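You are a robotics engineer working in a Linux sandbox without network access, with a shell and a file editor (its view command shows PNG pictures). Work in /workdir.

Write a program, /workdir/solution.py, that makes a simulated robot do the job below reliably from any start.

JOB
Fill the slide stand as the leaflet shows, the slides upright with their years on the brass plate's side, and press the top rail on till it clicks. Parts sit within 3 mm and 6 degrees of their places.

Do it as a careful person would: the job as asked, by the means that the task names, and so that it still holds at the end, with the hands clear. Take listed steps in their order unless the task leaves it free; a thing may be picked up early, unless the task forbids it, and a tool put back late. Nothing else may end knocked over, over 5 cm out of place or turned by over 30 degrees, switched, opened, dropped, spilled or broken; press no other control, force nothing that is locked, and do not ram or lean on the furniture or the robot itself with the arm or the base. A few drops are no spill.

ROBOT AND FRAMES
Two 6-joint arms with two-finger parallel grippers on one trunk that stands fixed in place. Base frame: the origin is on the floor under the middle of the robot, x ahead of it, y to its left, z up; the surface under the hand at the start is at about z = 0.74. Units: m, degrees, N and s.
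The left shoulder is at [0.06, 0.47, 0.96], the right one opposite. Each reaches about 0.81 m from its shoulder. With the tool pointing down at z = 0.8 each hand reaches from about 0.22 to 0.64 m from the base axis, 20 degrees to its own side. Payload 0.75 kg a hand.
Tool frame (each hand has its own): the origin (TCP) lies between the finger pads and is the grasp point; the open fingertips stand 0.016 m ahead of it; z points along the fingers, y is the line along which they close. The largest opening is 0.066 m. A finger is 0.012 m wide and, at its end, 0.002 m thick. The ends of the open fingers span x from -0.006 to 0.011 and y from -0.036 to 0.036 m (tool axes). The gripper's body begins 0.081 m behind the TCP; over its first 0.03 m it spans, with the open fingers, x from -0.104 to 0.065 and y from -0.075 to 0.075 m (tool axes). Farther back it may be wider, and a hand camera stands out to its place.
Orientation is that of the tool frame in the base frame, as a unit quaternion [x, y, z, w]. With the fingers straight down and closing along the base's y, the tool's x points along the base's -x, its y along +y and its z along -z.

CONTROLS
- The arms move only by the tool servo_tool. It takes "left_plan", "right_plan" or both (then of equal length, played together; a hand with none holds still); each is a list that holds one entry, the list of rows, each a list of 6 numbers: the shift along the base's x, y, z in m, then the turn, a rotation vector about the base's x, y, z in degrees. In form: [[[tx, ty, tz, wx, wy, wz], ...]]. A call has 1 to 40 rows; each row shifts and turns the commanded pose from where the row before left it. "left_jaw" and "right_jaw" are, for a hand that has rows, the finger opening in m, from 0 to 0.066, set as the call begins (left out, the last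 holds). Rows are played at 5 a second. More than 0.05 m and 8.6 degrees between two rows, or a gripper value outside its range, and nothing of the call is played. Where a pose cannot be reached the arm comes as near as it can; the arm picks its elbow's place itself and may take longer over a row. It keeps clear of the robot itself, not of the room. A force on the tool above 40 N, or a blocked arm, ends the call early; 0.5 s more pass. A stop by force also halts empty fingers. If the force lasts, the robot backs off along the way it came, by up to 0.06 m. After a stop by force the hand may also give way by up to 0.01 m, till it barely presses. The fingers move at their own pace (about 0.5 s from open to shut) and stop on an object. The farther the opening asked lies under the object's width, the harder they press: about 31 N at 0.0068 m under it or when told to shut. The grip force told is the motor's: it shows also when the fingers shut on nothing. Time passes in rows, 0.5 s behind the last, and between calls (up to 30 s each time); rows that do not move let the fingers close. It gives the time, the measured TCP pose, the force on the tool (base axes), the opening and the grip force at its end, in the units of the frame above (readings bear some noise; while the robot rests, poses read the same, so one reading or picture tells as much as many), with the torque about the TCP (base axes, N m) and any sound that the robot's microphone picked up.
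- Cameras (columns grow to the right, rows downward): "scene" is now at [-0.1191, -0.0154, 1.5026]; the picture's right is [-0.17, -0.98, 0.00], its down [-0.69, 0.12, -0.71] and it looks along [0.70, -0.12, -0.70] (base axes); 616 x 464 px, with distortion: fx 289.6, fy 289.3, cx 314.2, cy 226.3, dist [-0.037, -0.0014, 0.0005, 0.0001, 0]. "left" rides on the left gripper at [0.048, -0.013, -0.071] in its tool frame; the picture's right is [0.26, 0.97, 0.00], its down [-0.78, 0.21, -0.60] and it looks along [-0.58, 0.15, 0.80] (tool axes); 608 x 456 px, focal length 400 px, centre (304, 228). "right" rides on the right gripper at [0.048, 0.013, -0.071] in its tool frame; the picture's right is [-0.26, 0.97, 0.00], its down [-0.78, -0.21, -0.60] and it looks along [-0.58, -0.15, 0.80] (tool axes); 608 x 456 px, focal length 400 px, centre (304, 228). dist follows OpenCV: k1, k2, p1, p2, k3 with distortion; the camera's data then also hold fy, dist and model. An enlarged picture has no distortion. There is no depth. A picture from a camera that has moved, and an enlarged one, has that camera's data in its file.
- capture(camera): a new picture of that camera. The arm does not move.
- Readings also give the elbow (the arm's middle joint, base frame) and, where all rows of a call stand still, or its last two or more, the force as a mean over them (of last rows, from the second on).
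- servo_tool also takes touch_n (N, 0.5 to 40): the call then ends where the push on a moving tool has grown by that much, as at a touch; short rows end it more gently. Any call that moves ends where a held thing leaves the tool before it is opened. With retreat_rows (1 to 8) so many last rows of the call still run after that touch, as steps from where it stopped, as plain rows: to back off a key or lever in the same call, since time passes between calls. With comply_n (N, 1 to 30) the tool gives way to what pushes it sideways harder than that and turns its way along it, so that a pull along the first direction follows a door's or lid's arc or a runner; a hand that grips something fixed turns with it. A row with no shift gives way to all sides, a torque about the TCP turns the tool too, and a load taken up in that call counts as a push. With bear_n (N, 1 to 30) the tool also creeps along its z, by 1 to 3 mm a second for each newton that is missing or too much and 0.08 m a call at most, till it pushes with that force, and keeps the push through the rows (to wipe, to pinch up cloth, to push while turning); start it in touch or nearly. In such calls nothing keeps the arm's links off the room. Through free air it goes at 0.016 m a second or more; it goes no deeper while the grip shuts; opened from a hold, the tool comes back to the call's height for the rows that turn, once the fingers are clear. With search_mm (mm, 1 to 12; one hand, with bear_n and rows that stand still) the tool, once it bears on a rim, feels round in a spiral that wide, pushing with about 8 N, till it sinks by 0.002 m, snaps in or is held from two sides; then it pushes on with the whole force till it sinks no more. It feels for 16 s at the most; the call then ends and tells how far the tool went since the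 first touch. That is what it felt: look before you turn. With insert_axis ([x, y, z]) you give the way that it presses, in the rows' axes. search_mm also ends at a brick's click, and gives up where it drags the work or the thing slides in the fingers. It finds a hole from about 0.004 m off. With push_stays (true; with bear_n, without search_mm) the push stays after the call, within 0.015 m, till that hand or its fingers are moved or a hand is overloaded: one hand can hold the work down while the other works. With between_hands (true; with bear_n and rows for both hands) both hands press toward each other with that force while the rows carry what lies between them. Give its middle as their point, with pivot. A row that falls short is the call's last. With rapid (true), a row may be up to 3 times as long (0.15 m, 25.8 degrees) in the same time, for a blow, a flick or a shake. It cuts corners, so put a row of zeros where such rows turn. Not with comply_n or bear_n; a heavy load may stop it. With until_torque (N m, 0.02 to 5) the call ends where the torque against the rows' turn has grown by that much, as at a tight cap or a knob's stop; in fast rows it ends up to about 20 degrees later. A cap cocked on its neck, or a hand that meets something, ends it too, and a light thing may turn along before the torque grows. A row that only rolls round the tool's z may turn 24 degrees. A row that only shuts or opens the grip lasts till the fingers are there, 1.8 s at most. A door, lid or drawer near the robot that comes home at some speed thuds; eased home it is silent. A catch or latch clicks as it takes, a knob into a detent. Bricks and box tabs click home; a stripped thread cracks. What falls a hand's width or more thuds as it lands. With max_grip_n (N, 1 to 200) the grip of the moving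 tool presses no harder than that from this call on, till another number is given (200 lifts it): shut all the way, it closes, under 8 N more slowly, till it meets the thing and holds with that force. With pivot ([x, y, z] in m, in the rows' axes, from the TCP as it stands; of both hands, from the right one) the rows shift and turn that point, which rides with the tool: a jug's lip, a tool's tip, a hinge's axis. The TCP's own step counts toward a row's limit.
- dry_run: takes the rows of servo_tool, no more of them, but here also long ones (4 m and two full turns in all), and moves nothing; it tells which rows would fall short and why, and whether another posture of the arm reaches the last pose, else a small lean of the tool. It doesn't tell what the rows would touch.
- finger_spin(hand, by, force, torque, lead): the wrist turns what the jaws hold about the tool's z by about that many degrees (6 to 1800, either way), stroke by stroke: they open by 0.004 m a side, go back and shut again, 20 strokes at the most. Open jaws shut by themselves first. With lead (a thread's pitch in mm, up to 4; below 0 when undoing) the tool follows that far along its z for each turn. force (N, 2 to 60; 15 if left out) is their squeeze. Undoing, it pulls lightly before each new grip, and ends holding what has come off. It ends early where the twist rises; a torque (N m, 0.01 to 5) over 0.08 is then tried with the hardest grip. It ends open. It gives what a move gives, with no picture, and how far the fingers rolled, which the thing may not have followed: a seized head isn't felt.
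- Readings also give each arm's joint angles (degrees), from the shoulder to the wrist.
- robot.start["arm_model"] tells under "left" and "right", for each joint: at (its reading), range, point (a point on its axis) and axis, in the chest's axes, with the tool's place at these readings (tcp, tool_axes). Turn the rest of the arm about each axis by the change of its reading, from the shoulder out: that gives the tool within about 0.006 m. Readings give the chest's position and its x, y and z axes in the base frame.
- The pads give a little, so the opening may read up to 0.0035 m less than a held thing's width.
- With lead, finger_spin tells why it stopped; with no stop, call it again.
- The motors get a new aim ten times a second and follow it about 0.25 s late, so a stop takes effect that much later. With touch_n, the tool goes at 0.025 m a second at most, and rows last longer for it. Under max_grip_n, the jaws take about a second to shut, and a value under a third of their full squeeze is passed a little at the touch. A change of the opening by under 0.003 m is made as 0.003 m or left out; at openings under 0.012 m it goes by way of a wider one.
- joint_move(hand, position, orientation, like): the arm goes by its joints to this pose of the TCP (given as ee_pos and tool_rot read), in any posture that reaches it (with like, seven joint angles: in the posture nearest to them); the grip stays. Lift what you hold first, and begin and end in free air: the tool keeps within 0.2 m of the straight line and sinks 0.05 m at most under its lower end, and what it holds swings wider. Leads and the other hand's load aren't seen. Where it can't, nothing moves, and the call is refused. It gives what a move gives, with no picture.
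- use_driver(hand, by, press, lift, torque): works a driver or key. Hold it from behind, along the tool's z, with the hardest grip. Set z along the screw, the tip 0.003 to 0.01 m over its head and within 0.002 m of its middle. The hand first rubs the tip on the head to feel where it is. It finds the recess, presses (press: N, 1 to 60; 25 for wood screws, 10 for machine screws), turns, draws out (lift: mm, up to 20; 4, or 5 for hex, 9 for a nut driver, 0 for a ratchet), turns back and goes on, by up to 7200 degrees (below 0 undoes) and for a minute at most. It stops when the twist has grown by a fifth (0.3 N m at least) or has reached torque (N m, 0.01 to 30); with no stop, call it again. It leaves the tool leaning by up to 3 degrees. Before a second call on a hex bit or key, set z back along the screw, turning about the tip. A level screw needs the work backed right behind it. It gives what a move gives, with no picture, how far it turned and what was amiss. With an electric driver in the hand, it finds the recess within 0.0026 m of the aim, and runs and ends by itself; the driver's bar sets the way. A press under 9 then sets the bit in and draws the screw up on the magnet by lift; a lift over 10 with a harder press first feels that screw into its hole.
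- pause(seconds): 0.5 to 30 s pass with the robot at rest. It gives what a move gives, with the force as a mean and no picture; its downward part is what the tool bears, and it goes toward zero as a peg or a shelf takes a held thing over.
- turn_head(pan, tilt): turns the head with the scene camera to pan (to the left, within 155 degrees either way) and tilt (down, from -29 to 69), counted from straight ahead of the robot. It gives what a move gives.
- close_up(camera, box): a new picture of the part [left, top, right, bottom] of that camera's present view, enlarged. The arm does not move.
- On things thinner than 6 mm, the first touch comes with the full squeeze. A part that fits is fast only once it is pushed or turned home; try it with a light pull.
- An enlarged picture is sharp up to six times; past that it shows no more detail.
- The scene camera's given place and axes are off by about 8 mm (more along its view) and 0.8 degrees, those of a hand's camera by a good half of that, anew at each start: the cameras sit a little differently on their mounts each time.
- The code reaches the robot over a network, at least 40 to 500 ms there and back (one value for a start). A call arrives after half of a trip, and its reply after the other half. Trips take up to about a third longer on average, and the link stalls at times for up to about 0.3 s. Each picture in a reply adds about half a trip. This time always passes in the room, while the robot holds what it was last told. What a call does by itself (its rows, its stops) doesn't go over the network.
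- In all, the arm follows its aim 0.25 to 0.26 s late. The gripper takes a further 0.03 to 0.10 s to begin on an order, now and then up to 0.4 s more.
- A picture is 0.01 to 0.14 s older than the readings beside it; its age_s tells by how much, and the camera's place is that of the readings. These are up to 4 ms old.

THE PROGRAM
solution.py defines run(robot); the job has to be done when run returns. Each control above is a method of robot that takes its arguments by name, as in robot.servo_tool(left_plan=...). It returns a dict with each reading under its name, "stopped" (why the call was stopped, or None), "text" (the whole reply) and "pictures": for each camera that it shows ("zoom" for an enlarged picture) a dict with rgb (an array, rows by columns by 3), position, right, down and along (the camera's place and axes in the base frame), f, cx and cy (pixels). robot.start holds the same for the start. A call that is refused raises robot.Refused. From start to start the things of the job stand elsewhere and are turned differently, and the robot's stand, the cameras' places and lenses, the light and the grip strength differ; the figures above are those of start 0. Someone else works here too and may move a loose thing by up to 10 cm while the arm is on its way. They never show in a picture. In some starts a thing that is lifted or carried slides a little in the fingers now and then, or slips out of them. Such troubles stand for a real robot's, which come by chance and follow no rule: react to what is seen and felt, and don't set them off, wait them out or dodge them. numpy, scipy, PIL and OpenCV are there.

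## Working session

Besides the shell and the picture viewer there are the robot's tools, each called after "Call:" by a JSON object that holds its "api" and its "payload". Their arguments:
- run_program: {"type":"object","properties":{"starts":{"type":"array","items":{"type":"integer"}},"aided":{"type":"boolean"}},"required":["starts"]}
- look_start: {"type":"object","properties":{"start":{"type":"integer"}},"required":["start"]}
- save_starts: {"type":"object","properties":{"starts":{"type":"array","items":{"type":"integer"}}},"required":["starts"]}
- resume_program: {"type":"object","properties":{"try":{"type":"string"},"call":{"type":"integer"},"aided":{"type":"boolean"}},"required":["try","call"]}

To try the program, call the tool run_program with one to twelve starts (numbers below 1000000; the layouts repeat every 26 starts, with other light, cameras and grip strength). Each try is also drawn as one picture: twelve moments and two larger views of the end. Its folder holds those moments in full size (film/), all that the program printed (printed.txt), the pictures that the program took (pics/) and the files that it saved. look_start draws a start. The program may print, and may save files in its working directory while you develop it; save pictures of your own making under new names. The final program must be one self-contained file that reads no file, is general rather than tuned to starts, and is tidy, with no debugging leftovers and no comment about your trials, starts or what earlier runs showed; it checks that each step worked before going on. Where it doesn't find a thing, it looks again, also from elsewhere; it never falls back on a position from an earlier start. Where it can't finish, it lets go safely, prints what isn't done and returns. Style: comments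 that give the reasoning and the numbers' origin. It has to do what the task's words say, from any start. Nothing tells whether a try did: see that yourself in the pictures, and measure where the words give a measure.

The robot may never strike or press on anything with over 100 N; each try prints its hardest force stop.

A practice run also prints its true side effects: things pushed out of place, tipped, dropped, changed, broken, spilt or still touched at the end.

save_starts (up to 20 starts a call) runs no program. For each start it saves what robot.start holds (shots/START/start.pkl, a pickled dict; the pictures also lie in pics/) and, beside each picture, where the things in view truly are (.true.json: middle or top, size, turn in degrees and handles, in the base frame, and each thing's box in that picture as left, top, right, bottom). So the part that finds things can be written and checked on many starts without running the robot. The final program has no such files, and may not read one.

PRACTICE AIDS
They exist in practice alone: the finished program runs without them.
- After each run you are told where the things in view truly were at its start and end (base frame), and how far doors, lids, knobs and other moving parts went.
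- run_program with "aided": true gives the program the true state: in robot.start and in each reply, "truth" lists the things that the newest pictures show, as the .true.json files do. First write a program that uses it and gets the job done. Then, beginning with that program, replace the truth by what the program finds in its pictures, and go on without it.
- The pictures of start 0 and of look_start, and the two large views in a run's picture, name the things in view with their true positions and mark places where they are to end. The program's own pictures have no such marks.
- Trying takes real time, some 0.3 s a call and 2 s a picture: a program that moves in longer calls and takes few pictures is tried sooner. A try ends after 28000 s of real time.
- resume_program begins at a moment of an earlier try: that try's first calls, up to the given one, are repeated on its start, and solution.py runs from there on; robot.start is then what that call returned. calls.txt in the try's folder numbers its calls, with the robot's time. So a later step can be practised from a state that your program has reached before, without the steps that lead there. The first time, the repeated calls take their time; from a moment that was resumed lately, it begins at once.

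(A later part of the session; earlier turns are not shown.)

```bash
cd /workdir; cat src/e_scene.py; sed -n 1,250p src/f_job.py
```

```text
# --------------------------------------------------------------------------------------
# Finding the things on the table
# --------------------------------------------------------------------------------------
FIELD = np.array([[0.1, -0.62], [0.9, 0.62]])   # the part of the table's plane that is searched
CELL = 0.004


def lattice(xs, ys, zs):
    return np.array(list(itertools.product(xs, ys, zs)), float)


def rim(x, y, z):
    """Points round a rectangle with half sizes x and y, 2 cm apart."""
    xs, ys = (np.linspace(-a, a, 2 + int(a / 0.01)) for a in (x, y))
    return np.vstack([lattice(xs, (-y, y), [z]), lattice((-x, x), ys, [z])])


# What is expected at points of each thing: (kind of surface, weight, points).
PATTERN = {
    "stand": [("dark wood", 1, rim(0.11, 0.035, 0.02)), ("wood", -0.5, rim(0.138, 0.063, 0.012)),
              ("black", 0.7, lattice(PITCH * np.array([-1.5, -0.5, 0.5, 1.5]), [0], (0.05, 0.085, 0.12)))],
    "holder": [("bright", 1, rim(0.066, 0.054, 0.014)), ("light wood", 0.7, rim(0.04, 0.012, 0.016)),
               ("wood", -0.8, rim(0.086, 0.074, 0.012))],
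    "rail": [("black", 1.2, lattice(np.linspace(-0.094, 0.094, 17), (-0.003, 0.003), [0.012])),
             ("bare", 0.6, rim(0.116, 0.026, 0.012))],
}


def surfaces(view):
    """Per kind of surface, how much each pixel looks like it (0 to 1). The table is the
    brightest thing on it, so closing the picture's dark spots leaves the light that falls there."""
    span = int(0.17 * view.f)
    shade = cv2.morphologyEx(view.light, cv2.MORPH_CLOSE, np.ones((span, span))) - view.light
    red, blue = np.moveaxis(view.hue, 2, 0)
    wood = np.clip((red - blue - 0.1) / 0.25, 0, 1) * (blue < 0.05)
    reddish = np.clip((red + 0.4 * blue - 0.12) / 0.12, 0, 1)
    black = np.clip((shade - 0.35) / 0.5, 0, 1) * np.clip((0.35 - norm(view.hue, axis=2)) / 0.15, 0, 1)
    vivid = np.clip((norm(view.hue, axis=2) - 0.15) / 0.15, 0, 1)
    return {"wood": wood, "dark wood": wood * reddish, "light wood": wood * (1 - reddish), "black": black,
            "bright": vivid * (1 - 0.6 * wood * reddish),
            "bare": np.clip((0.6 - shade) / 0.3, 0, 1) * (1 - wood)}


def likely_places(view, pattern, count, margin=40):
    """The poses on the table at which a pattern matches best, no two within 11 cm."""
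    kinds, (xs, ys) = surfaces(view), (np.arange(*ends, CELL) for ends in FIELD.T)
    layers = []
    for kind, weight, points in pattern:
        for z in np.unique(points[:, 2]):
            pixels = view.project(np.stack(np.meshgrid(xs, ys, TABLE + z, indexing="ij"), -1)[:, :, 0])
            plan = view.at(kinds[kind].astype(np.float32), pixels) * view.shows(pixels) * weight / len(points)
            layers.append((np.pad(plan, margin), points[points[:, 2] == z]))
    yaws = np.arange(0, 180, 4)
    match = np.zeros((len(yaws), len(xs), len(ys)), np.float32)
    for total, yaw in zip(match, yaws):
        for plan, points in layers:
            for i, j in (carry(turn("z", yaw), points)[:, :2] / CELL).round().astype(int) + margin:
                total += plan[i:i + len(xs), j:j + len(ys)]
    match[:, (xs < 0.22) | (xs > 0.8)] = -9
    places = []
    for _ in range(count):
        k, i, j = np.unravel_index(match.argmax(), match.shape)
        places.append(on_table(xs[i], ys[j], yaws[k]))
        match[:, np.hypot(xs[:, None] - xs[i], ys - ys[j]) < 0.11] = -9
    return places


def fit_on_table(view, model, T, tilt):
    """The best fit of a model near pose T, seen by a camera that may be tilted by that much.
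    The pattern tells a holder's turn only roughly, and does not tell the two ends apart."""
    yaws = (0, 90, 25, 115, 65, 155) if model[0].name == "holder" else (0, 180, 15, 165, -15, 195)
    fits = []
    for yaw in yaws:
        things = [Thing(t.name, t.parts, T @ turn("z", yaw) @ t.T) for t in model]
        fits.append(fit_wide(view, things, [], T, spread([12, 12, 14], [tilt, tilt, 7]), 24))
        if fits[-1].good(0.8, 55 if model[0].name == "rail" else 100):
            break
    return max(fits, key=lambda fit: fit.score)


def levelling(eye, poses):
    """The head camera's pose is off by about 8 mm and 0.8 degrees. Things that it sees at these
    poses lie on the table: this motion (a turn about the camera, and a lift) puts them there."""
    points = np.vstack([carry(T, lattice((-0.08, 0.08), (-0.04, 0.04), [0])) for T in poses])
    a, b, _ = np.linalg.lstsq(np.c_[points[:, :2], np.ones(len(points))], points[:, 2], rcond=None)[0]
    motion = shift(*eye) @ nudge(np.eye(4), np.array([0, 0, 0, -b, a, 0])) @ shift(*-eye)
    return shift(z=TABLE - carry(motion, points)[:, 2].mean()) @ motion


def grounded(eye, T):
    """Pose T moved along the line of sight, which a picture tells least well, onto the table."""
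    return flattened(shift(*(T[:3, 3] - eye) * (TABLE - T[2, 3]) / (T[2, 3] - eye[2])) @ T)


def sample(view, image, thing, points, others=()):
    """The image's values at those of a thing's points that nothing hides."""
    points = carry(thing.T, points)
    rays, pixels = points - view.T[:3, 3], view.project(points)
    shown = view.shows(pixels) & (first_hit(view, [thing, *others], rays)[0] > 1 - 0.002 / norm(rays, axis=1))
    return view.at(image, pixels)[shown]


def frame_points(side):
    """Points on a slide's frame: its top edge, and a 6 mm band round the face on that side."""
    along = np.linspace(-0.022, 0.022, 9)
    return np.vstack([lattice(along, [0], [SIDE / 2]), lattice((-0.022, 0.022), [0.0015 * side], along),
                      lattice(along, [0.0015 * side], (-0.022, 0.023))])


def colour_match(view, T, colour, others):
    """The share of the visible frame of a slide at T that has this colour (nan if it is hidden)."""
    side = np.sign(carry(inv(T), view.T[:3, 3])[1])
    hues = sample(view, view.hue, Thing(colour, SLIDE[colour], T), frame_points(side), others)
    nearest = np.argmin([norm(hues - np.float32(h), axis=1) for h in (HUE[colour], *HUE.values(), *WOOD_HUES)], axis=0)
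    return np.mean(nearest == 0) if len(hues) > 5 else np.nan


def plate_side(view, stand, others):
    """+1 if the brass plate is on the stand's -y side as it should be, -1 if it is on the other,
    0 if this view cannot tell. The plate is 80 mm long and less red than the wood beside it."""
    eye = carry(inv(stand.T), view.T[:3, 3])
    side = np.sign(eye[1])
    face = lattice(np.linspace(-0.033, 0.033, 23), [0.0448 * side], (0.008, 0.011, 0.014))
    beside = np.vstack([face * [0.7, 1, 1] + [x, 0, 0] for x in (-0.075, 0.075)])
    brass, wood = (sample(view, view.hue[..., 0], stand, points, others) for points in (face, beside))
    pixels_high = 0.012 * view.f * (abs(eye[1]) - 0.0448) / norm(eye) ** 2
    if pixels_high < 5 or min(len(brass), len(wood)) < 30:
        return 0
    contrast = np.median(wood) - np.median(brass)
    trace("plate", side, float(pixels_high), float(contrast))
    return -side if contrast > 0.08 else side if contrast < 0.04 else 0


def year_contrast(view, slide):
    """How much the brightness varies on the band of a slide where the year should stand."""
    light = sample(view, view.light, slide, lattice(np.linspace(-0.012, 0.012, 40), [-0.0015], (0.0165, 0.018, 0.0195)))
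    return np.ptp(np.percentile(light, (10, 90))) if len(light) > 60 else np.nan


def shows_hollow(view, rail):
    """Whether the rail's open side is up. Its inner walls are then darker than its floor by 0.45
    or more, while a plain face varies by 0.15 at most."""
    pixels = view.project(carry(rail.T, lattice(np.linspace(-0.09, 0.09, 60), np.linspace(-0.008, 0.008, 33), [RAIL_TOP])))
    pixels = pixels.reshape(60, 33, 2)
    across = np.median(view.at(view.light, pixels)[view.shows(pixels).all(1)], axis=0)
    trace("hollow", float(np.median(across[10:23]) - across.min()))
    return np.median(across[10:23]) - across.min() > 0.3


class Lookout:
    """A camera that overlooks the table from where it now is: the head's, or that of an arm."""

    def __init__(self, link, arm=None):
        self.link, self.arm, self.camera = link, arm, arm.side if arm else "scene"
        picture = link.call("capture", camera=self.camera)["pictures"][self.camera]
        self.cast = arm.cast if arm else None
        self.full = View(picture, np.zeros(3), arm and arm.true @ arm.mount)
        self.level = self.full.T @ inv(camera_pose(picture))        # stated pose to true pose
        self.levelled = arm is not None

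    def zoom(self, points):
        """An enlarged view that holds the points."""
        pixels, size = self.full.project(points), self.full.size
        half = np.clip(np.max(np.ptp(pixels, axis=0) / size), 1 / 6, 1) * size / 2
        middle = np.clip((pixels.min(0) + pixels.max(0)) / 2, half, size - half)
        box = np.r_[middle - half, middle + half].round().astype(int).tolist()
        picture = self.link.call("close_up", camera=self.camera, box=box)["pictures"]["zoom"]
        if self.cast is None:
            self.cast = colour_cast(picture["rgb"])
        view = View(picture, self.cast, self.level @ camera_pose(picture))
        if self.arm:
            view.hide(self.arm.fingers(self.arm.true), 10)
        return view

    def search(self, models, found):
        """Enters (pose, enlarged view) into `found`, under its index, for each missing model that
        is in sight. The likeliest places in an overview are enlarged until the model fits."""
        overview, seen = self.zoom(lattice(*ROOM.T, [TABLE])), {}
        for i, model in enumerate(models):
            corners = np.vstack([carry(t.T, part.corners) for t in model for part in t.parts])
            twins = [T for j, (T, _) in {**found, **seen}.items() if models[j] is model]
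            for T in [] if i in found else likely_places(overview, PATTERN[model[0].name], 3 + len(twins)):
                if all(norm(gap(T, twin)[:2]) > 0.09 for twin in twins):
                    view = self.zoom(np.vstack([carry(shift(*d) @ T, corners) for d in lattice(*[(-0.025, 0.025)] * 2, [0])]))
                    fit = fit_on_table(view, model, T, 2 if self.arm else 0.9)
                    trace("survey", view, fit)
                    # The rail has a small outline, part of which any dark edge will fit.
                    if fit.good(0.8 if self.arm else 0.66, 45) if model[0].name == "rail" else fit.good(0.6, 80):
                        seen[i] = fit.motion @ fit.things[0].T, view
                        break
        motion, broad = np.eye(4), [T for i, (T, _) in seen.items() if models[i][0].name != "rail"]
        if broad and not self.levelled:
            motion, self.levelled = levelling(overview.T[:3, 3], broad), True
            self.level, self.full.T = motion @ self.level, motion @ self.full.T
        for i, (T, view) in seen.items():
            found[i] = grounded(self.full.T[:3, 3], motion @ T), view
            view.T = found[i][0] @ inv(T) @ view.T


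# --------------------------------------------------------------------------------------
# The job
# --------------------------------------------------------------------------------------
# The leaflet, seen from the brass plate: 1972 (red), 1974 (yellow) and 1975 (blue) from left to
# right below, then 1979 (green), 1981 (white) and 1984 (purple) above them.
SLOT = {c: shift(PITCH * (i % 3 - 1), 0, BASE_TOP + SIDE * (i // 3 + 0.5)) for i, c in enumerate(COLOURS)}
MOUTH = {c: at_height(SLOT[c], POST_TOP + SIDE / 2) for c in COLOURS}     # about to enter its grooves
SLIDE_TILTS = (0, 10, 20, 30, 38)
NARROW = 0.042      # an opening for taking a post or the rail where there is little room
POST_WIDTH, RAIL_WIDTH = 0.0125, 0.0185     # as the jaws read them, to within 4 mm
HALF_TURN = turn("z", 180)


def back_off(T, distance):
    """Tool pose T drawn back between straight up and along the fingers."""
    way = UP - T[:3, 2]
    return shift(*distance * way / norm(way)) @ T


def same_way(T, before):
    """T or T turned end for end, whichever is nearer to the pose before."""
    return T @ HALF_TURN if before is not None and T[:3, 0] @ before[:3, 0] < 0 else T


class Job:
    def __init__(self, robot):
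        self.link = Link(robot)
        self.arms = [Arm(self.link, side) for side in SHOULDER]
        self.head = None
        self.stand = Thing("stand", STAND, None, STAND_BULK)
        self.rail = Thing("rail", RAIL, None, RAIL_BULK)
        self.holders = []
        self.slides = {c: Thing(c, SLIDE[c], None) for c in COLOURS}
        self.seat = {}          # colour: holder
        self.placed = []        # colours in the stand
        self.origin = None      # where the stand was before it was first slid
        self.plate_found = self.capped = False
        self.in_doubt = True    # whether things may have moved since the last survey

    # ---- what stands where -------------------------------------------------------------

    def group(self, thing):
        """A thing with all that sits in it."""
        if thing is self.stand:
            return [thing] + [self.slides[c] for c in self.placed] + [self.rail] * self.capped
        return [thing] + [self.slides[c] for c in self.seat if self.seat[c] is thing]

    def relocate(self, thing, T):
        for member in self.group(thing)[1:]:
            member.T = T @ inv(thing.T) @ member.T
        thing.T = T

    def carrier(self, thing):
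        """The arm that has the thing in its hand, if any."""
        return next((arm for arm in self.arms if arm.load is thing), None)

    @property
    def rail_lies(self):
        return not self.capped and not self.carrier(self.rail)

    def obstacles(self, *but):
        return [t for t in [self.stand, *self.holders] + [self.rail] * self.rail_lies if t not in but]

    def around(self, *but):
        """All that may be in a picture besides these things and what sits in them."""
        carried = [arm for arm in self.arms if arm.load]
        for arm in carried:
            arm.load.T = arm.true @ arm.held
        return [member for t in self.obstacles(*but) for member in self.group(t)] + [arm.load for arm in carried]

    def other(self, arm):
        return self.arms[1 - self.arms.index(arm)]

    def lookouts(self, known):
        """The head; then, for what it cannot see, each free hand from three places. The things
        known so far tell a hand which way its camera truly looks."""
        yield self.head
        for arm in [arm for arm in self.arms if arm.load is None]:
            side = np.sign(SHOULDER[arm.side][1])
            for x, y, inward in ((0.25, 0.44, 10), (0.45, 0.4, 75), (0.25, 0.16, 0)):
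                arm.travel(shift(x, side * y, 1.06) @ turn("z", -side * inward) @ pose(DOWN), jaw=OPEN)
                if known:
                    arm.locate(arm.look(), known)
                yield Lookout(self.link, arm)
            arm.park()

    def find(self, models):
        """The poses of the models (things in the frame of the first) and a view of each."""
        found, known = {}, []
        for lookout in self.lookouts(known):
            lookout.search(models, found)
            if len(found) == len(models):
                return zip(*[found[i] for i in range(len(models))])
            known[:] = [Thing(t.name, t.parts, T @ t.T) for i, (T, _) in found.items() for t in models[i]]
        raise Trouble(f"the {next(m for i, m in enumerate(models) if i not in found)[0].name} is nowhere to be seen")

    def survey(self):
        """Finds everything on the table afresh, with the hands out of the picture."""
        for arm in sorted(self.arms, key=lambda a: a.load is not None):
            arm.park()
        if self.head is None:
            for arm in self.arms:
                arm.find_mount()
            self.link.call("turn_head", pan=0, tilt=50)
            self.head = Lookout(self.link)
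        stand, holder, rail = ([Thing(*kind, np.eye(4))] for kind in (("stand", STAND), ("holder", HOLDER), ("rail", self.rail.parts)))
        stand += [Thing(c, SLIDE[c], SLOT[c]) for c in self.placed] + [Thing("rail", RAIL, CAP)] * self.capped
        poses, views = self.find([stand, holder, holder] + [rail] * self.rail_lies)
        self.relocate(self.stand, same_way(poses[0], self.stand.T))
        if self.rail_lies:
            self.rail.T = same_way(poses[3], self.rail.T)
        if self.holders:
            distances = [[norm(gap(holder.T, T)[:2]) for T in poses[1:3]] for holder in self.holders]
            for holder, i in zip(self.holders, linear_sum_assignment(distances)[1]):
                self.relocate(holder, same_way(poses[1 + i], holder.T))
        else:
            self.find_slides(poses[1:3], views[1:3])
        if not self.plate_found:
            self.find_plate(views[0])
        trace("surveyed", self)

    def find_slides(self, poses, views):
        """Which way round the two holders lie, and which slide stands in which seat."""
        holders, matches = [], []
        for T, view in zip(poses, views):
            holder, ways = Thing("holder", HOLDER, T, HOLDER_BULK), (T, T @ HALF_TURN)
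            match = np.nan_to_num([[[colour_match(view, way @ seat, c, [holder, self.stand]) for c in COLOURS]
                                    for seat in SEATS] for way in ways], nan=0.5)
            best = match.max(2).sum(1).argmax()
            holder.T = ways[best]
            holders.append(holder)
            matches += list(match[best])
        seats, colours = linear_sum_assignment(matches, maximize=True)
        if np.sort(np.array(matches)[seats, colours])[1] < 0.5:     # one may be hidden; it is the one left over
            raise Trouble("the six slides are not all seen in their holders")
        self.holders = holders
        for seat, colour in zip(seats, np.array(COLOURS)[colours]):
            self.seat[colour] = holders[seat // 3]
            self.slides[colour].T = holders[seat // 3].T @ SEATS[seat % 3]

    def find_plate(self, view):
        """Turns the stand's model so that its plate lies where the real one does. If the head
        sees neither long side well, the hands look."""
        side = plate_side(view, self.stand, self.around(self.stand))
        for arm in sorted(self.arms, key=lambda a: norm(SHOULDER[a.side] - self.stand.T[:3, 3])):
            if side == 0:
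                eye = SHOULDER[arm.side] + [0.2, 0, 0]
                face = np.sign(carry(inv(self.stand.T), eye)[1])
                azimuths = yaw_of(self.stand.T) + face * np.array([90, 65, 115, 45, 135])
                arm.travel(self.vantage(arm, carry(self.stand.T, [0, 0, 0.04]), azimuths, [0.33], (15, 25, 35)))
                side = plate_side(self.sight(arm, self.stand), self.stand, self.around(self.stand))
        if side == 0:
            raise Trouble("the brass plate is not seen")
        if side < 0:
            self.stand.T = self.stand.T @ HALF_TURN
        self.plate_found = True

    def sight(self, arm, thing, mm=7.0, degrees=3.0, view=None):
        """One picture that tells the arm where it is relative to the thing."""
        view = view or arm.look()
        things, others = self.group(thing), self.around(thing)
        fit = arm.locate(view, things, others, mm, degrees)
        if fit and thing is self.stand and not fit.good(0.85):
            # Had it been pushed along by one post's pitch, most of the outline would still fit.
            for x in (-PITCH, PITCH):
                moved = [Thing(t.name, t.parts, thing.T @ shift(x) @ inv(thing.T) @ t.T) for t in things]
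                if Fit([view], moved, others, thing.T, spread([2, 0.5, 0.5], 0.3)).refine((3, 2)).support > fit.support + 10:
                    raise Trouble("the stand is not where it was")
        if not fit:
            raise Trouble(f"the {thing.name} is not where it was")
        return view

    def vantages(self, arm, point, azimuths, distances, tilts):
        """Per azimuth, a tool pose that shows the point between the open fingers, and the room that
        the arm has there (up to 1 cm). The first distance and tilt with most room are taken."""
        poses = np.array([shift(*point) @ turn("z", azimuth + 90) @ turn("x", tilt) @ turn("z", 90) @ pose(DOWN)
                          @ shift(*-distance * arm.mount[:3, 2] - arm.mount[:3, 3])
                          for azimuth, distance, tilt in itertools.product(azimuths, distances, tilts)])
        room = np.min([arm.slack(poses), body_clearance(poses, self.obstacles()) - 0.02,
                       hand_clearance(poses, self.other(arm).true) - 0.02], axis=0).clip(max=0.01)
        index = np.arange(len(poses)).reshape(len(azimuths), -1)
        best = index[:, 0] + room[index].argmax(1)
        return poses[best], room[best]

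    def vantage(self, *arguments):
        poses, room = self.vantages(*arguments)
        return poses[room.argmax()]

    # ---- taking hold, and sliding things over the table --------------------------------

    def approach(self, arm, thing, target):
        """Comes to just above the target, with a look from afar and one from there."""
        self.other(arm).park()
        arm.travel(back_off(target, 0.075), jaw=OPEN)
        self.sight(arm, thing)
        arm.settle(back_off(target, 0.034), 0.003)
        return self.sight(arm, thing, 3, 1.5)

    def seize(self, arm, thing, G, width):
        """Takes the stand or the rail from above, with the jaws as wide open as there is room for."""
        target, others = thing.T @ G, self.obstacles(thing)
        view = self.approach(arm, thing, target)
        if thing is self.rail:      # one plain bar does not show well how far away it is
            opening = next((w for w in (OPEN, 0.054) if finger_clearance(target, w, others) > 0.008), NARROW)
            arm.settle(shift(z=0.022) @ target, 0.002, jaw=opening)
            arm.feel_table()
            arm.glide(target, step=0.005)
        else:
            arm.settle(target, 0.002, jaw=NARROW)
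        if abs(arm.grip(0) - width) > 0.004:
            raise Trouble(f"the grip on the {thing.name} failed")
        return view

    def let_go(self, arm):
        arm.load = None
        arm.grip(np.clip(arm.reading("width") + 0.012, 0.045, OPEN))
        arm.glide(back_off(arm.true, 0.055), step=0.015)

    def put_down(self, arm):
        """Sets what the hand carries, if anything, down at its source."""
        if arm.load:
            self.other(arm).park()
            arm.travel(shift(z=0.025) @ arm.source)
            arm.feel_down()
            arm.relax()
            arm.load.T = arm.source @ arm.held
            self.let_go(arm)

    def shove(self, thing, grips, width, penalty, is_done):
        """Slides a thing over the table, with as many fresh grips as the arms' reach calls for,
        to where the penalty is least."""
        for _ in range(8):
            if is_done(thing.T):
                return
            arms, others = [arm for arm in self.arms if arm.load is None], self.obstacles(thing)
            path = Floor(thing, others, grips, arms).way(penalty)
            if path is None or len(path) < 2:
                break
            if thing is self.stand:
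                # It may twist in the jaws; after under a quarter turn it is still plain which end is which.
                path = path[np.cumprod(np.abs(wrap(yaw_of(path) - yaw_of(thing.T))) < 80) > 0]
            best = (0, None, None, 0)
            for arm, (G, drawback) in itertools.product(arms, grips):
                T = path @ G
                room = np.minimum(arm.slack(T) - 0.006, body_clearance(T, others) - 0.015)
                steps = int(np.cumprod(room > 0).sum())
                if (steps > 1 and arm.slack(back_off(T[0], 0.034)) > 0.006 and body_clearance(T[0], [thing]) > 0.015
                        and finger_clearance(T[0], NARROW, others) > 0.002):
```

```bash
cd /workdir; sed -n 251,660p src/f_job.py
```

```text
                    merit = (steps + 6 * (steps == len(path))) / (1 + 0.25 * drawback) + 100 * min(room[:steps].min(), 0.02)
                    best = max(best, (merit, arm, G, steps), key=lambda b: b[0])
            _, arm, G, steps = best
            if arm is None:
                break
            trace("shove", thing, arm, G, path, steps)
            self.seize(arm, thing, G, width)
            self.drag(arm, thing, path[:steps], G)
            self.survey()
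        if not is_done(thing.T):
            raise Trouble(f"the {thing.name} cannot be slid to where it is needed")

    def drag(self, arm, thing, path, G):
        if thing is self.stand and self.origin is None:
            self.origin = thing.T
        # The hand takes most of the weight (the stand's is 7 N), or friction would twist the
        # thing out of the jaws, but it leaves no height to fall.
        error, lift = gap(arm.true, arm.read), (5 if thing is self.stand else 2) * arm.give()[2]
        tools = [nudge(shift(z=lift) @ T @ G, -error) for T in path]
        poses = [arm.aim]
        for T in tools + [shift(z=-lift) @ tools[-1]]:
            poses += route(arm.side, poses[-1], T, 0.013, 4.5)
        try:
            arm.play(poses[1:], touching=True)
        finally:
            self.relocate(thing, flattened(nudge(arm.read, error) @ inv(G)))
        trace("dragged", thing.T[:2, 3].round(3), round(yaw_of(thing.T)))
        arm.relax()
        self.let_go(arm)

    # ---- the work place ----------------------------------------------------------------

    def slide_options(self, colour, stand):
        """(arm, grip, spare reach) for each way to bring a slide to the stand at poses `stand`."""
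        options, slide = [], self.slides[colour]
        entering = stand @ shift(z=0.02) @ MOUTH[colour]
        arm = self.carrier(slide)
        if arm:
            return [(arm, inv(arm.held), arm.slack(entering @ inv(arm.held)))]
        still = Thing("stand", STAND, on_table(0, 0, 0), STAND_BULK)
        for arm, G in itertools.product(self.arms, map(slide_grip, SLIDE_TILTS)):
            taking = slide.T @ G
            spare = arm.slack(np.array([taking, shift(z=0.025) @ taking])).min() + 0.015
            if spare > 0.015:
                spare = np.minimum(spare, arm.slack(entering @ G))
                options.append((arm, G, np.minimum(spare, body_clearance(still.T @ inv(stand) @ taking, [still]))))
        return options

    def cap_reach(self, arm, G, stand):
        """The spare reach for putting the rail, held by grip G, on the stand: one way round and
        the other. A hand that leans away from its shoulder leaves the other no room to watch."""
        T = np.array([[shift(z=z) @ stand @ CAP @ way @ G for way in (np.eye(4), HALF_TURN)] for z in (0.035, 0)])
        return np.minimum(arm.slack(T), 0.04 - 0.1 * T[..., 1, 2] * np.sign(SHOULDER[arm.side][1])).min(0)

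    def ease(self, stand, names):
        """The spare reach for the most awkward of these parts, with the stand at poses `stand`."""
        def spares(name):
            if name in self.slides:
                return [option[2] for option in self.slide_options(name, stand)]
            arm = self.carrier(self.rail)
            grips = [(arm, inv(arm.held))] if arm else [(a, top_grip(0, 0.009, 0, 0)) for a in self.arms]
            return [self.cap_reach(a, G, stand).max(0) for a, G in grips]

        return np.min([np.max([np.full(stand.shape[:-2], -1.0)] + spares(name), axis=0) for name in names], axis=0)

    def bring_stand(self, name):
        """The two shoulders are 0.94 m apart, so the stand has to be close before the robot for
        both hands to reach into it. It is slid there, and the rail out of its way first."""
        def penalty(P):
            cost = np.full(len(P), np.inf)
            near = (P[:, 0, 3] < 0.46) & (np.abs(P[:, 1, 3]) < 0.2)
            if near.any():
                cost[near] = 40 * np.maximum(0.035 - self.ease(P[near], to_do), 0)
            return cost

        in_hand = any(arm.load for arm in self.arms)
        to_do = [name] if in_hand else [c for c in COLOURS if c not in self.placed] + ["rail"]
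        if self.ease(self.stand.T, [name]) > 0.008 and (self.placed or in_hand or self.ease(self.stand.T, to_do) > 0.02):
            return
        grips = POST_GRIPS if self.placed else BARE_POST_GRIPS
        path = Floor(self.stand, self.holders, grips, [arm for arm in self.arms if arm.load is None]).way(penalty)
        if path is None:
            raise Trouble("there is no room to bring the stand within reach")
        if self.rail_lies:
            self.ready_rail(path)
        self.shove(self.stand, grips, POST_WIDTH, penalty, lambda T: self.ease(T, to_do) > 0.02)

    # ---- slides ------------------------------------------------------------------------

    def fetch_slide(self, colour):
        slide, holder = self.slides[colour], self.seat[colour]
        options = self.slide_options(colour, self.stand.T)
        if not options:
            raise Trouble(f"the {colour} slide is out of reach")
        # Of the ways with reach to spare, the one nearest to 20 degrees of tilt gives the best view.
        arm, G, spare = max(options, key=lambda o: min(o[2], 0.035) - abs(lean_of(o[1]) - 160) / 5000)
        trace("slide", colour, arm, G, spare)
        view = self.approach(arm, holder, slide.T @ G)
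        # The slide is free to stand anywhere along its groove.
        fit = fit_near([view], [slide], [t for t in self.group(holder) if t is not slide], slide.T, spread([3, 0.3, 0.3], 0.3))
        trace("slide", view, fit)
        if fit.good():
            slide.T = fit.motion @ slide.T
        if year_contrast(view, slide) < 0.2:    # print gives 0.5 or more, a bare frame under 0.1
            slide.T = slide.T @ HALF_TURN
            raise Trouble(f"the {colour} slide has no year on this side")
        arm.settle(slide.T @ G, 0.002, jaw=0.061)
        if abs(arm.grip(SIDE - 0.006) - SIDE) > 0.004:
            raise Trouble(f"the grip on the {colour} slide failed")
        arm.carry_off(slide)
        del self.seat[colour]
        arm.move_by(z=0.028, step=0.007)

    def sight_slide(self, arm, target, mm=2.5, degrees=1.0):
        """One picture of the held slide and the stand. Returns how far the slide is off the target."""
        view, slide = arm.look(), arm.load
        slide.T = arm.true @ arm.held
        # It can slip in the jaws' plane, and turn about the line of closing.
        fit = fit_either(view, [slide], self.group(self.stand), slide.T, spread(1.5, [3, 1.5, 1.5]), spread([2, 2, 6], [8, 3, 3]))
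        trace("held", view, fit)
        if not fit.good():
            raise Trouble(f"the {slide.name} slide is not seen in the hand")
        slide.T = fit.motion @ slide.T
        arm.held = inv(arm.true) @ slide.T
        view.hide(slide)
        self.sight(arm, self.stand, mm, degrees, view)
        slide.T = arm.true @ arm.held
        return gap(inv(target) @ slide.T, np.eye(4))

    def feed(self, arm, mouth):
        """Lowers the held slide into the grooves under mouth, which take it within 2.5 mm."""
        self.other(arm).park()
        # For the first look the hand is held more upright, or the stand would be out of its view.
        tilt = np.degrees(np.arcsin(arm.held[2, 1]))
        arm.travel(shift(z=0.03) @ mouth @ turn("x", np.clip(tilt, -12, 12) - tilt) @ inv(arm.held))
        self.sight_slide(arm, mouth, 7, 3)
        miss = 0
        for attempt in range(9):
            # A hand that has just swung wide stays higher, lest the slide catch on a post.
            arm.settle(arm.bringing(shift(z=0.006 + 0.008 * (miss > 0.004)) @ mouth))
            off = self.sight_slide(arm, mouth)
            trace("over", off)
            miss = np.abs(off[:2]).max()
            if miss > 0.0013 + 0.0001 * attempt or off[2] > 0.0105 or norm(off[3:]) > np.radians(2):
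                continue
            # Down till the fingertips are 4 mm above the posts.
            tool = arm.bringing(mouth)
            room = min(carry(tool, p.corners)[:, 2].min() for p in finger_parts(SIDE)) - TABLE - POST_TOP - 0.004
            arm.glide(shift(z=-min(room, 0.018)) @ tool, step=0.006)
            off = self.sight_slide(arm, mouth)
            trace("in", off)
            if off[2] < -0.007 and np.abs(off[:2]).max() < 0.0025:
                return
        raise Trouble(f"the {arm.load.name} slide does not go into its grooves")

    def sits(self, arm, colour):
        """Whether a look from a face of the stand shows the slide right down in its slot."""
        slide = Thing(colour, SLIDE[colour], self.stand.T @ SLOT[colour])
        faces = sorted(yaw_of(self.stand.T) + np.array([-90, 90]), key=lambda a: abs(wrap(a - yaw_of(arm.true))))
        self.other(arm).park()
        arm.travel(self.vantage(arm, slide.T[:3, 3], faces, [0.27], (12, 24, 0)), jaw=OPEN)
        view = self.sight(arm, self.stand)
        fit = fit_near([view], [slide], [t for t in self.group(self.stand) if t.name != colour], slide.T, spread(1, 1))
        trace("seated", view, fit)
        return fit.good(0.58, 25) and abs(fit.d[2]) < 0.0018

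    def fill(self, colour):
        slide, arms = self.slides[colour], self.arms
        if colour in self.seat or self.carrier(slide):
            self.bring_stand(colour)
            if not self.carrier(slide):
                self.fetch_slide(colour)
            arm = self.carrier(slide)
            self.feed(arm, self.stand.T @ MOUTH[colour])
            arm.load = None
            arm.grip(0.06)
            arm.move_by(z=0.025, jaw=OPEN)
            arms = [arm, self.other(arm)]
        if not any(self.sits(arm, colour) for arm in arms):
            raise Trouble(f"the {colour} slide is not in its slot")
        slide.T = self.stand.T @ SLOT[colour]
        self.placed.append(colour)

    # ---- the rail ----------------------------------------------------------------------

    def capping_options(self, stand):
        """(arm, grip, merit) for each grip with which the rail can be put on."""
        options = []
        for arm, (G, drawback) in itertools.product(self.arms, CAPPING_GRIPS):
            spare = self.cap_reach(arm, G, stand).max()
            if spare > 0.015 or drawback == 0:
                options.append((arm, G, min(spare, 0.03) - drawback / 200))
        return options

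    def capping_merits(self, options, rail, stand):
        """Per option and rail pose, the least of its merit and the room there is for taking the rail."""
        things = [*self.holders, Thing("stand", STAND, stand, STAND_BULK)]
        merits = np.array([np.minimum(merit, arm.slack(rail @ G)) for arm, G, merit in options])
        for merit, (_, G, _) in zip(merits, options):
            worth = (merit > 0) & (merit > merits.max(0) - 0.008)
            T = rail[worth] @ G
            room = np.minimum(body_clearance(T, things) - 0.005, finger_clearance(T, NARROW, things) + 0.006)
            merit[worth] = np.minimum(merit[worth], room)
            merit[~worth] = np.minimum(merit[~worth], 0)
        return merits

    def ready_rail(self, path):
        """Slides the rail off the stand's path, to where a hand can take it near its middle."""
        def gap_to_path(P):
            points = P[..., None, :3, 3] + np.linspace(-0.1, 0.1, 9)[:, None] * P[..., None, :3, 0]
            return np.min([(np.abs(carry(inv(T), points)[..., :2]) - STAND_BULK[0][:2]).max(-1).min(-1)
                           for T in path], axis=0) - RAIL_BULK[0][1]

        def ease(P):
            return self.capping_merits(options, P, path[-1]).max(0)

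        def penalty(P):
            cost = np.where(gap_to_path(P) > 0.03, 0, np.inf)
            if np.any(cost == 0):
                cost[cost == 0] = 40 * np.maximum(0.02 - ease(P[cost == 0]), 0)
            return cost

        def is_done(T):
            if len(path) > 1:
                return gap_to_path(T) > 0.018
            return ease(T[None]) > 0.008

        options = self.capping_options(path[-1])
        self.shove(self.rail, RAIL_GRIPS, RAIL_WIDTH, penalty, is_done)

    def fetch_rail(self):
        """Picks the rail up. One that has fallen may lie on any of its faces; it is given quarter
        turns, all the same way round, till the open one is down."""
        for _ in range(5):
            self.ready_rail([self.stand.T])
            options = self.capping_options(self.stand.T)
            arm, G, _ = options[self.capping_merits(options, self.rail.T[None], self.stand.T).argmax()]
            trace("cap", arm, G)
            view = self.seize(arm, self.rail, G, RAIL_WIDTH)
            trace("lies", arm, view, self.rail)
            # On its side the rail measures 16 to 17 mm between the pads, otherwise 19.4 or more.
            if self.rail.parts is FALLEN_RAIL and arm.reading("width") > 0.0185 and not shows_hollow(view, self.rail):
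                self.rail.parts = RAIL
            arm.carry_off(self.rail)
            arm.move_by(z=0.02)
            if self.rail.parts is RAIL:
                return
            self.put_down(self.pass_rail(arm, G))
            self.survey()
        raise Trouble("the rail cannot be turned open side down")

    def pass_rail(self, giver, G):
        """Hands the rail over in the air and returns the taker. Each hand leans 45 degrees to its
        own side, so the taker gets the other two faces; it holds 7 cm from the giver."""
        taker, ways = self.other(giver), []
        facing = 90 - 90 * np.sign(SHOULDER[giver.side][1])
        away = 1 if G[0, 2] > -0.01 else -1     # the end that the giver's body leans away from
        for x, yaw, spin in itertools.product((0.34, 0.38, 0.42), (0, -20, 20), (0, 180)):
            before, after = (shift(x, 0, 0.97) @ turn("z", facing + yaw) @ turn("x", lean) @ shift(z=-RAIL_TOP / 2)
                             for lean in (-45, 45))
            taking = top_grip(G[0, 3] + 0.07 * away, 0.004, spin, 0)    # deep, as the arms' readings differ
            ways.append((min(giver.slack(before @ G), taker.slack(after @ taking), 0.03), before, after, taking))
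        _, before, after, taking = max(ways, key=lambda way: way[0])
        giver.travel(before @ G)
        taker.travel(after @ taking @ shift(z=-0.06), jaw=OPEN)
        trace("passing", giver, taker)
        taker.settle(after @ taking, 0.002)
        if taker.grip(0) < 0.012:
            raise Trouble("the other hand misses the rail")
        trace("passing", giver, taker)
        self.rail.T = after
        taker.carry_off(self.rail)
        places = on_table(*lattice(np.arange(0.36, 0.6, 0.02), np.arange(-0.34, 0.35, 0.02), range(0, 360, 15)).T)
        room = np.min([taker.slack(places @ taking), body_clearance(places @ taking, self.obstacles()) - 0.01,
                       clearance(places, rim(0.1, 0.02, 0.005), self.obstacles())], axis=0)
        taker.source = places[room.argmax()] @ taking
        self.let_go(giver)
        return taker

    def sight_rail(self, watcher):
        """Finds the rail over the stand. The hand that holds it sees little else, so the other
        hand looks, from two places some 70 degrees apart."""
        rail, stand, point = self.rail, self.group(self.stand), carry(self.stand.T @ CAP, [0, 0, 0])
        side, arm = 90 * np.sign(SHOULDER[watcher.side][1]), self.other(watcher)
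        arm.relax()     # or it would creep on between the two pictures
        poses, room = self.vantages(watcher, point, side + np.arange(-70, 71, 10), (0.37, 0.4, 0.34), (24, 32, 18))
        a, b = max(((a, a + apart) for apart in range(3, 8) for a in range(15 - apart)),
                   key=lambda ends: (room[ends[0]:ends[1] + 1].min(), ends[1] - ends[0], -abs(sum(ends) - 14)))
        (first, second), middle = sorted(poses[[a, b]], key=lambda T: norm(gap(T, watcher.true)[:3])), poses[(a + b) // 2]
        if norm(gap(first, watcher.true)[:3]) > 0.02:
            watcher.travel(middle, first, jaw=OPEN)
        views = [self.sight(watcher, self.stand)]
        watcher.travel(middle, second)
        views.append(self.sight(watcher, self.stand))
        sigma = spread([9, 6, 6], 3)
        fit = max((Fit(views, [rail], stand, rail.T, sigma, fit_wide(view, [rail], stand, rail.T, sigma).d).refine((10, 6, 4, 3))
                   for view in views), key=lambda f: f.score)
        fit = slid_along(fit, rail.T)
        for view in views:
            trace("rail", view, fit)
        if not fit.good():
            raise Trouble("the rail is not seen over the stand")
        rail.T = fit.motion @ rail.T
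        arm.held = inv(arm.true) @ rail.T
        return gap(inv(same_way(self.stand.T @ CAP, rail.T)) @ rail.T, np.eye(4))

    def cap(self):
        if self.capped:
            return
        self.bring_stand("rail")
        if not self.carrier(self.rail):
            self.fetch_rail()
        arm = self.carrier(self.rail)
        cap = self.stand.T @ CAP @ turn("z", 180 * self.cap_reach(arm, inv(arm.held), self.stand.T).argmax())
        self.other(arm).park()
        arm.travel(shift(z=0.035) @ cap @ inv(arm.held))
        clicks = self.link.clicks
        self.seat_rail(arm, cap)
        if not arm.press(lambda: self.link.clicks > clicks):
            arm.move_by(z=0.02)
            raise Trouble("the rail does not click")
        self.capped, self.rail.T = True, cap
        self.let_go(arm)
        self.other(arm).park()

    def seat_rail(self, arm, cap):
        watcher = self.other(arm)
        trace("rail", self.sight_rail(watcher))
        for attempt in range(6):
            arm.settle(arm.bringing(shift(z=RAIL_SKIRT + 0.005) @ cap))
            off = self.sight_rail(watcher)
            trace("rail over", off)
            # The skirt has 3 mm of play all round; the ends are 0.1 m from the middle.
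            if max(abs(off[0]), abs(off[1]) + 0.1 * abs(off[5])) > 0.002 + 0.0002 * attempt or abs(off[4]) > np.radians(1.5):
                continue
            # The joints set off unevenly, so the hand is lined up once more just before the touch.
            tool = arm.bringing(cap)
            arm.settle(shift(z=RAIL_SKIRT + 0.002) @ tool, 0.0007)
            arm.glide(shift(z=-0.002) @ tool, step=0.005)
            off = self.sight_rail(watcher)
            trace("rail on", off)
            if off[2] + 0.09 * abs(off[4]) < RAIL_SKIRT - 0.0015:
                return
        raise Trouble("the rail does not go over the posts")

    def put_back(self):
        """Slides the stand, by its rail if that is on, to where it stood."""
        def misses(P):
            return (norm(P[..., :2, 3] - self.origin[:2, 3], axis=-1) / 0.05,
                    np.abs(wrap(yaw_of(P) - yaw_of(self.origin))) / 30)

        # The task allows 5 cm and 30 degrees; 3 cm and 18 degrees leave room for what is mis-seen.
        if self.origin is not None:
            grips, width = (CAPPED_GRIPS, RAIL_WIDTH) if self.capped else (POST_GRIPS, POST_WIDTH)
            self.shove(self.stand, grips, width, lambda P: 5 * np.hypot(*misses(P)), lambda T: max(misses(T)) < 0.6)

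    # ---- setbacks ----------------------------------------------------------------------

    def withdraw(self):
        """After a setback: lets go of what is only being slid, and keeps what is being carried,
        unless it is the rail with an unknown face up."""
        for arm in self.arms:
            arm.resume()
            if arm.load is None and (arm.read[2, 3] < CLEAR - 0.03 or arm.reading("width") < 0.03):
                with suppress(Trouble):     # parking has another way out
                    self.let_go(arm)
        if self.rail.parts is FALLEN_RAIL and self.carrier(self.rail):
            self.put_down(self.carrier(self.rail))

    def persist(self, step, *arguments, tries=6):
        """Does one step. After a setback the hands draw back and all is surveyed anew."""
        for attempt in range(tries):
            try:
                if self.in_doubt:
                    self.withdraw()
                    self.survey()
                    self.in_doubt = False
                step(*arguments)
                return True
            except (Trouble, self.link.robot.Refused) as trouble:
                print(f"Setback: {trouble}.")
                self.in_doubt = True
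                if attempt % 2:     # a wrong look may have misled an arm as to its own error
                    for arm in self.arms:
                        arm.errors = []
                if isinstance(trouble, Dropped) and trouble.thing is self.rail:
                    self.rail.parts = FALLEN_RAIL
        return False

    def stand_down(self):
        """Takes anything still in a hand back to where it was picked up, and clears the hands."""
        for step in [self.withdraw] + [partial(do, arm) for do in (self.put_down, Arm.park) for arm in self.arms]:
            try:
                step()
            except (Trouble, self.link.robot.Refused) as trouble:
                print(f"Setback: {trouble}.")


def run(robot):
    job = Job(robot)
    if all(job.persist(job.fill, colour) for colour in COLOURS):
        job.persist(job.cap, tries=12)
    job.stand_down()
    back = job.persist(job.put_back, tries=4)
    job.stand_down()
    undone = [f"the {c} slide is not in the stand" for c in COLOURS if c not in job.placed]
    undone += ["the rail is not on"] * (not job.capped) + ["the stand is not back where it stood"] * (not back)
    print(f"Not done: {'; '.join(undone)}." if undone else "The stand is filled and the rail has clicked on.")
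```

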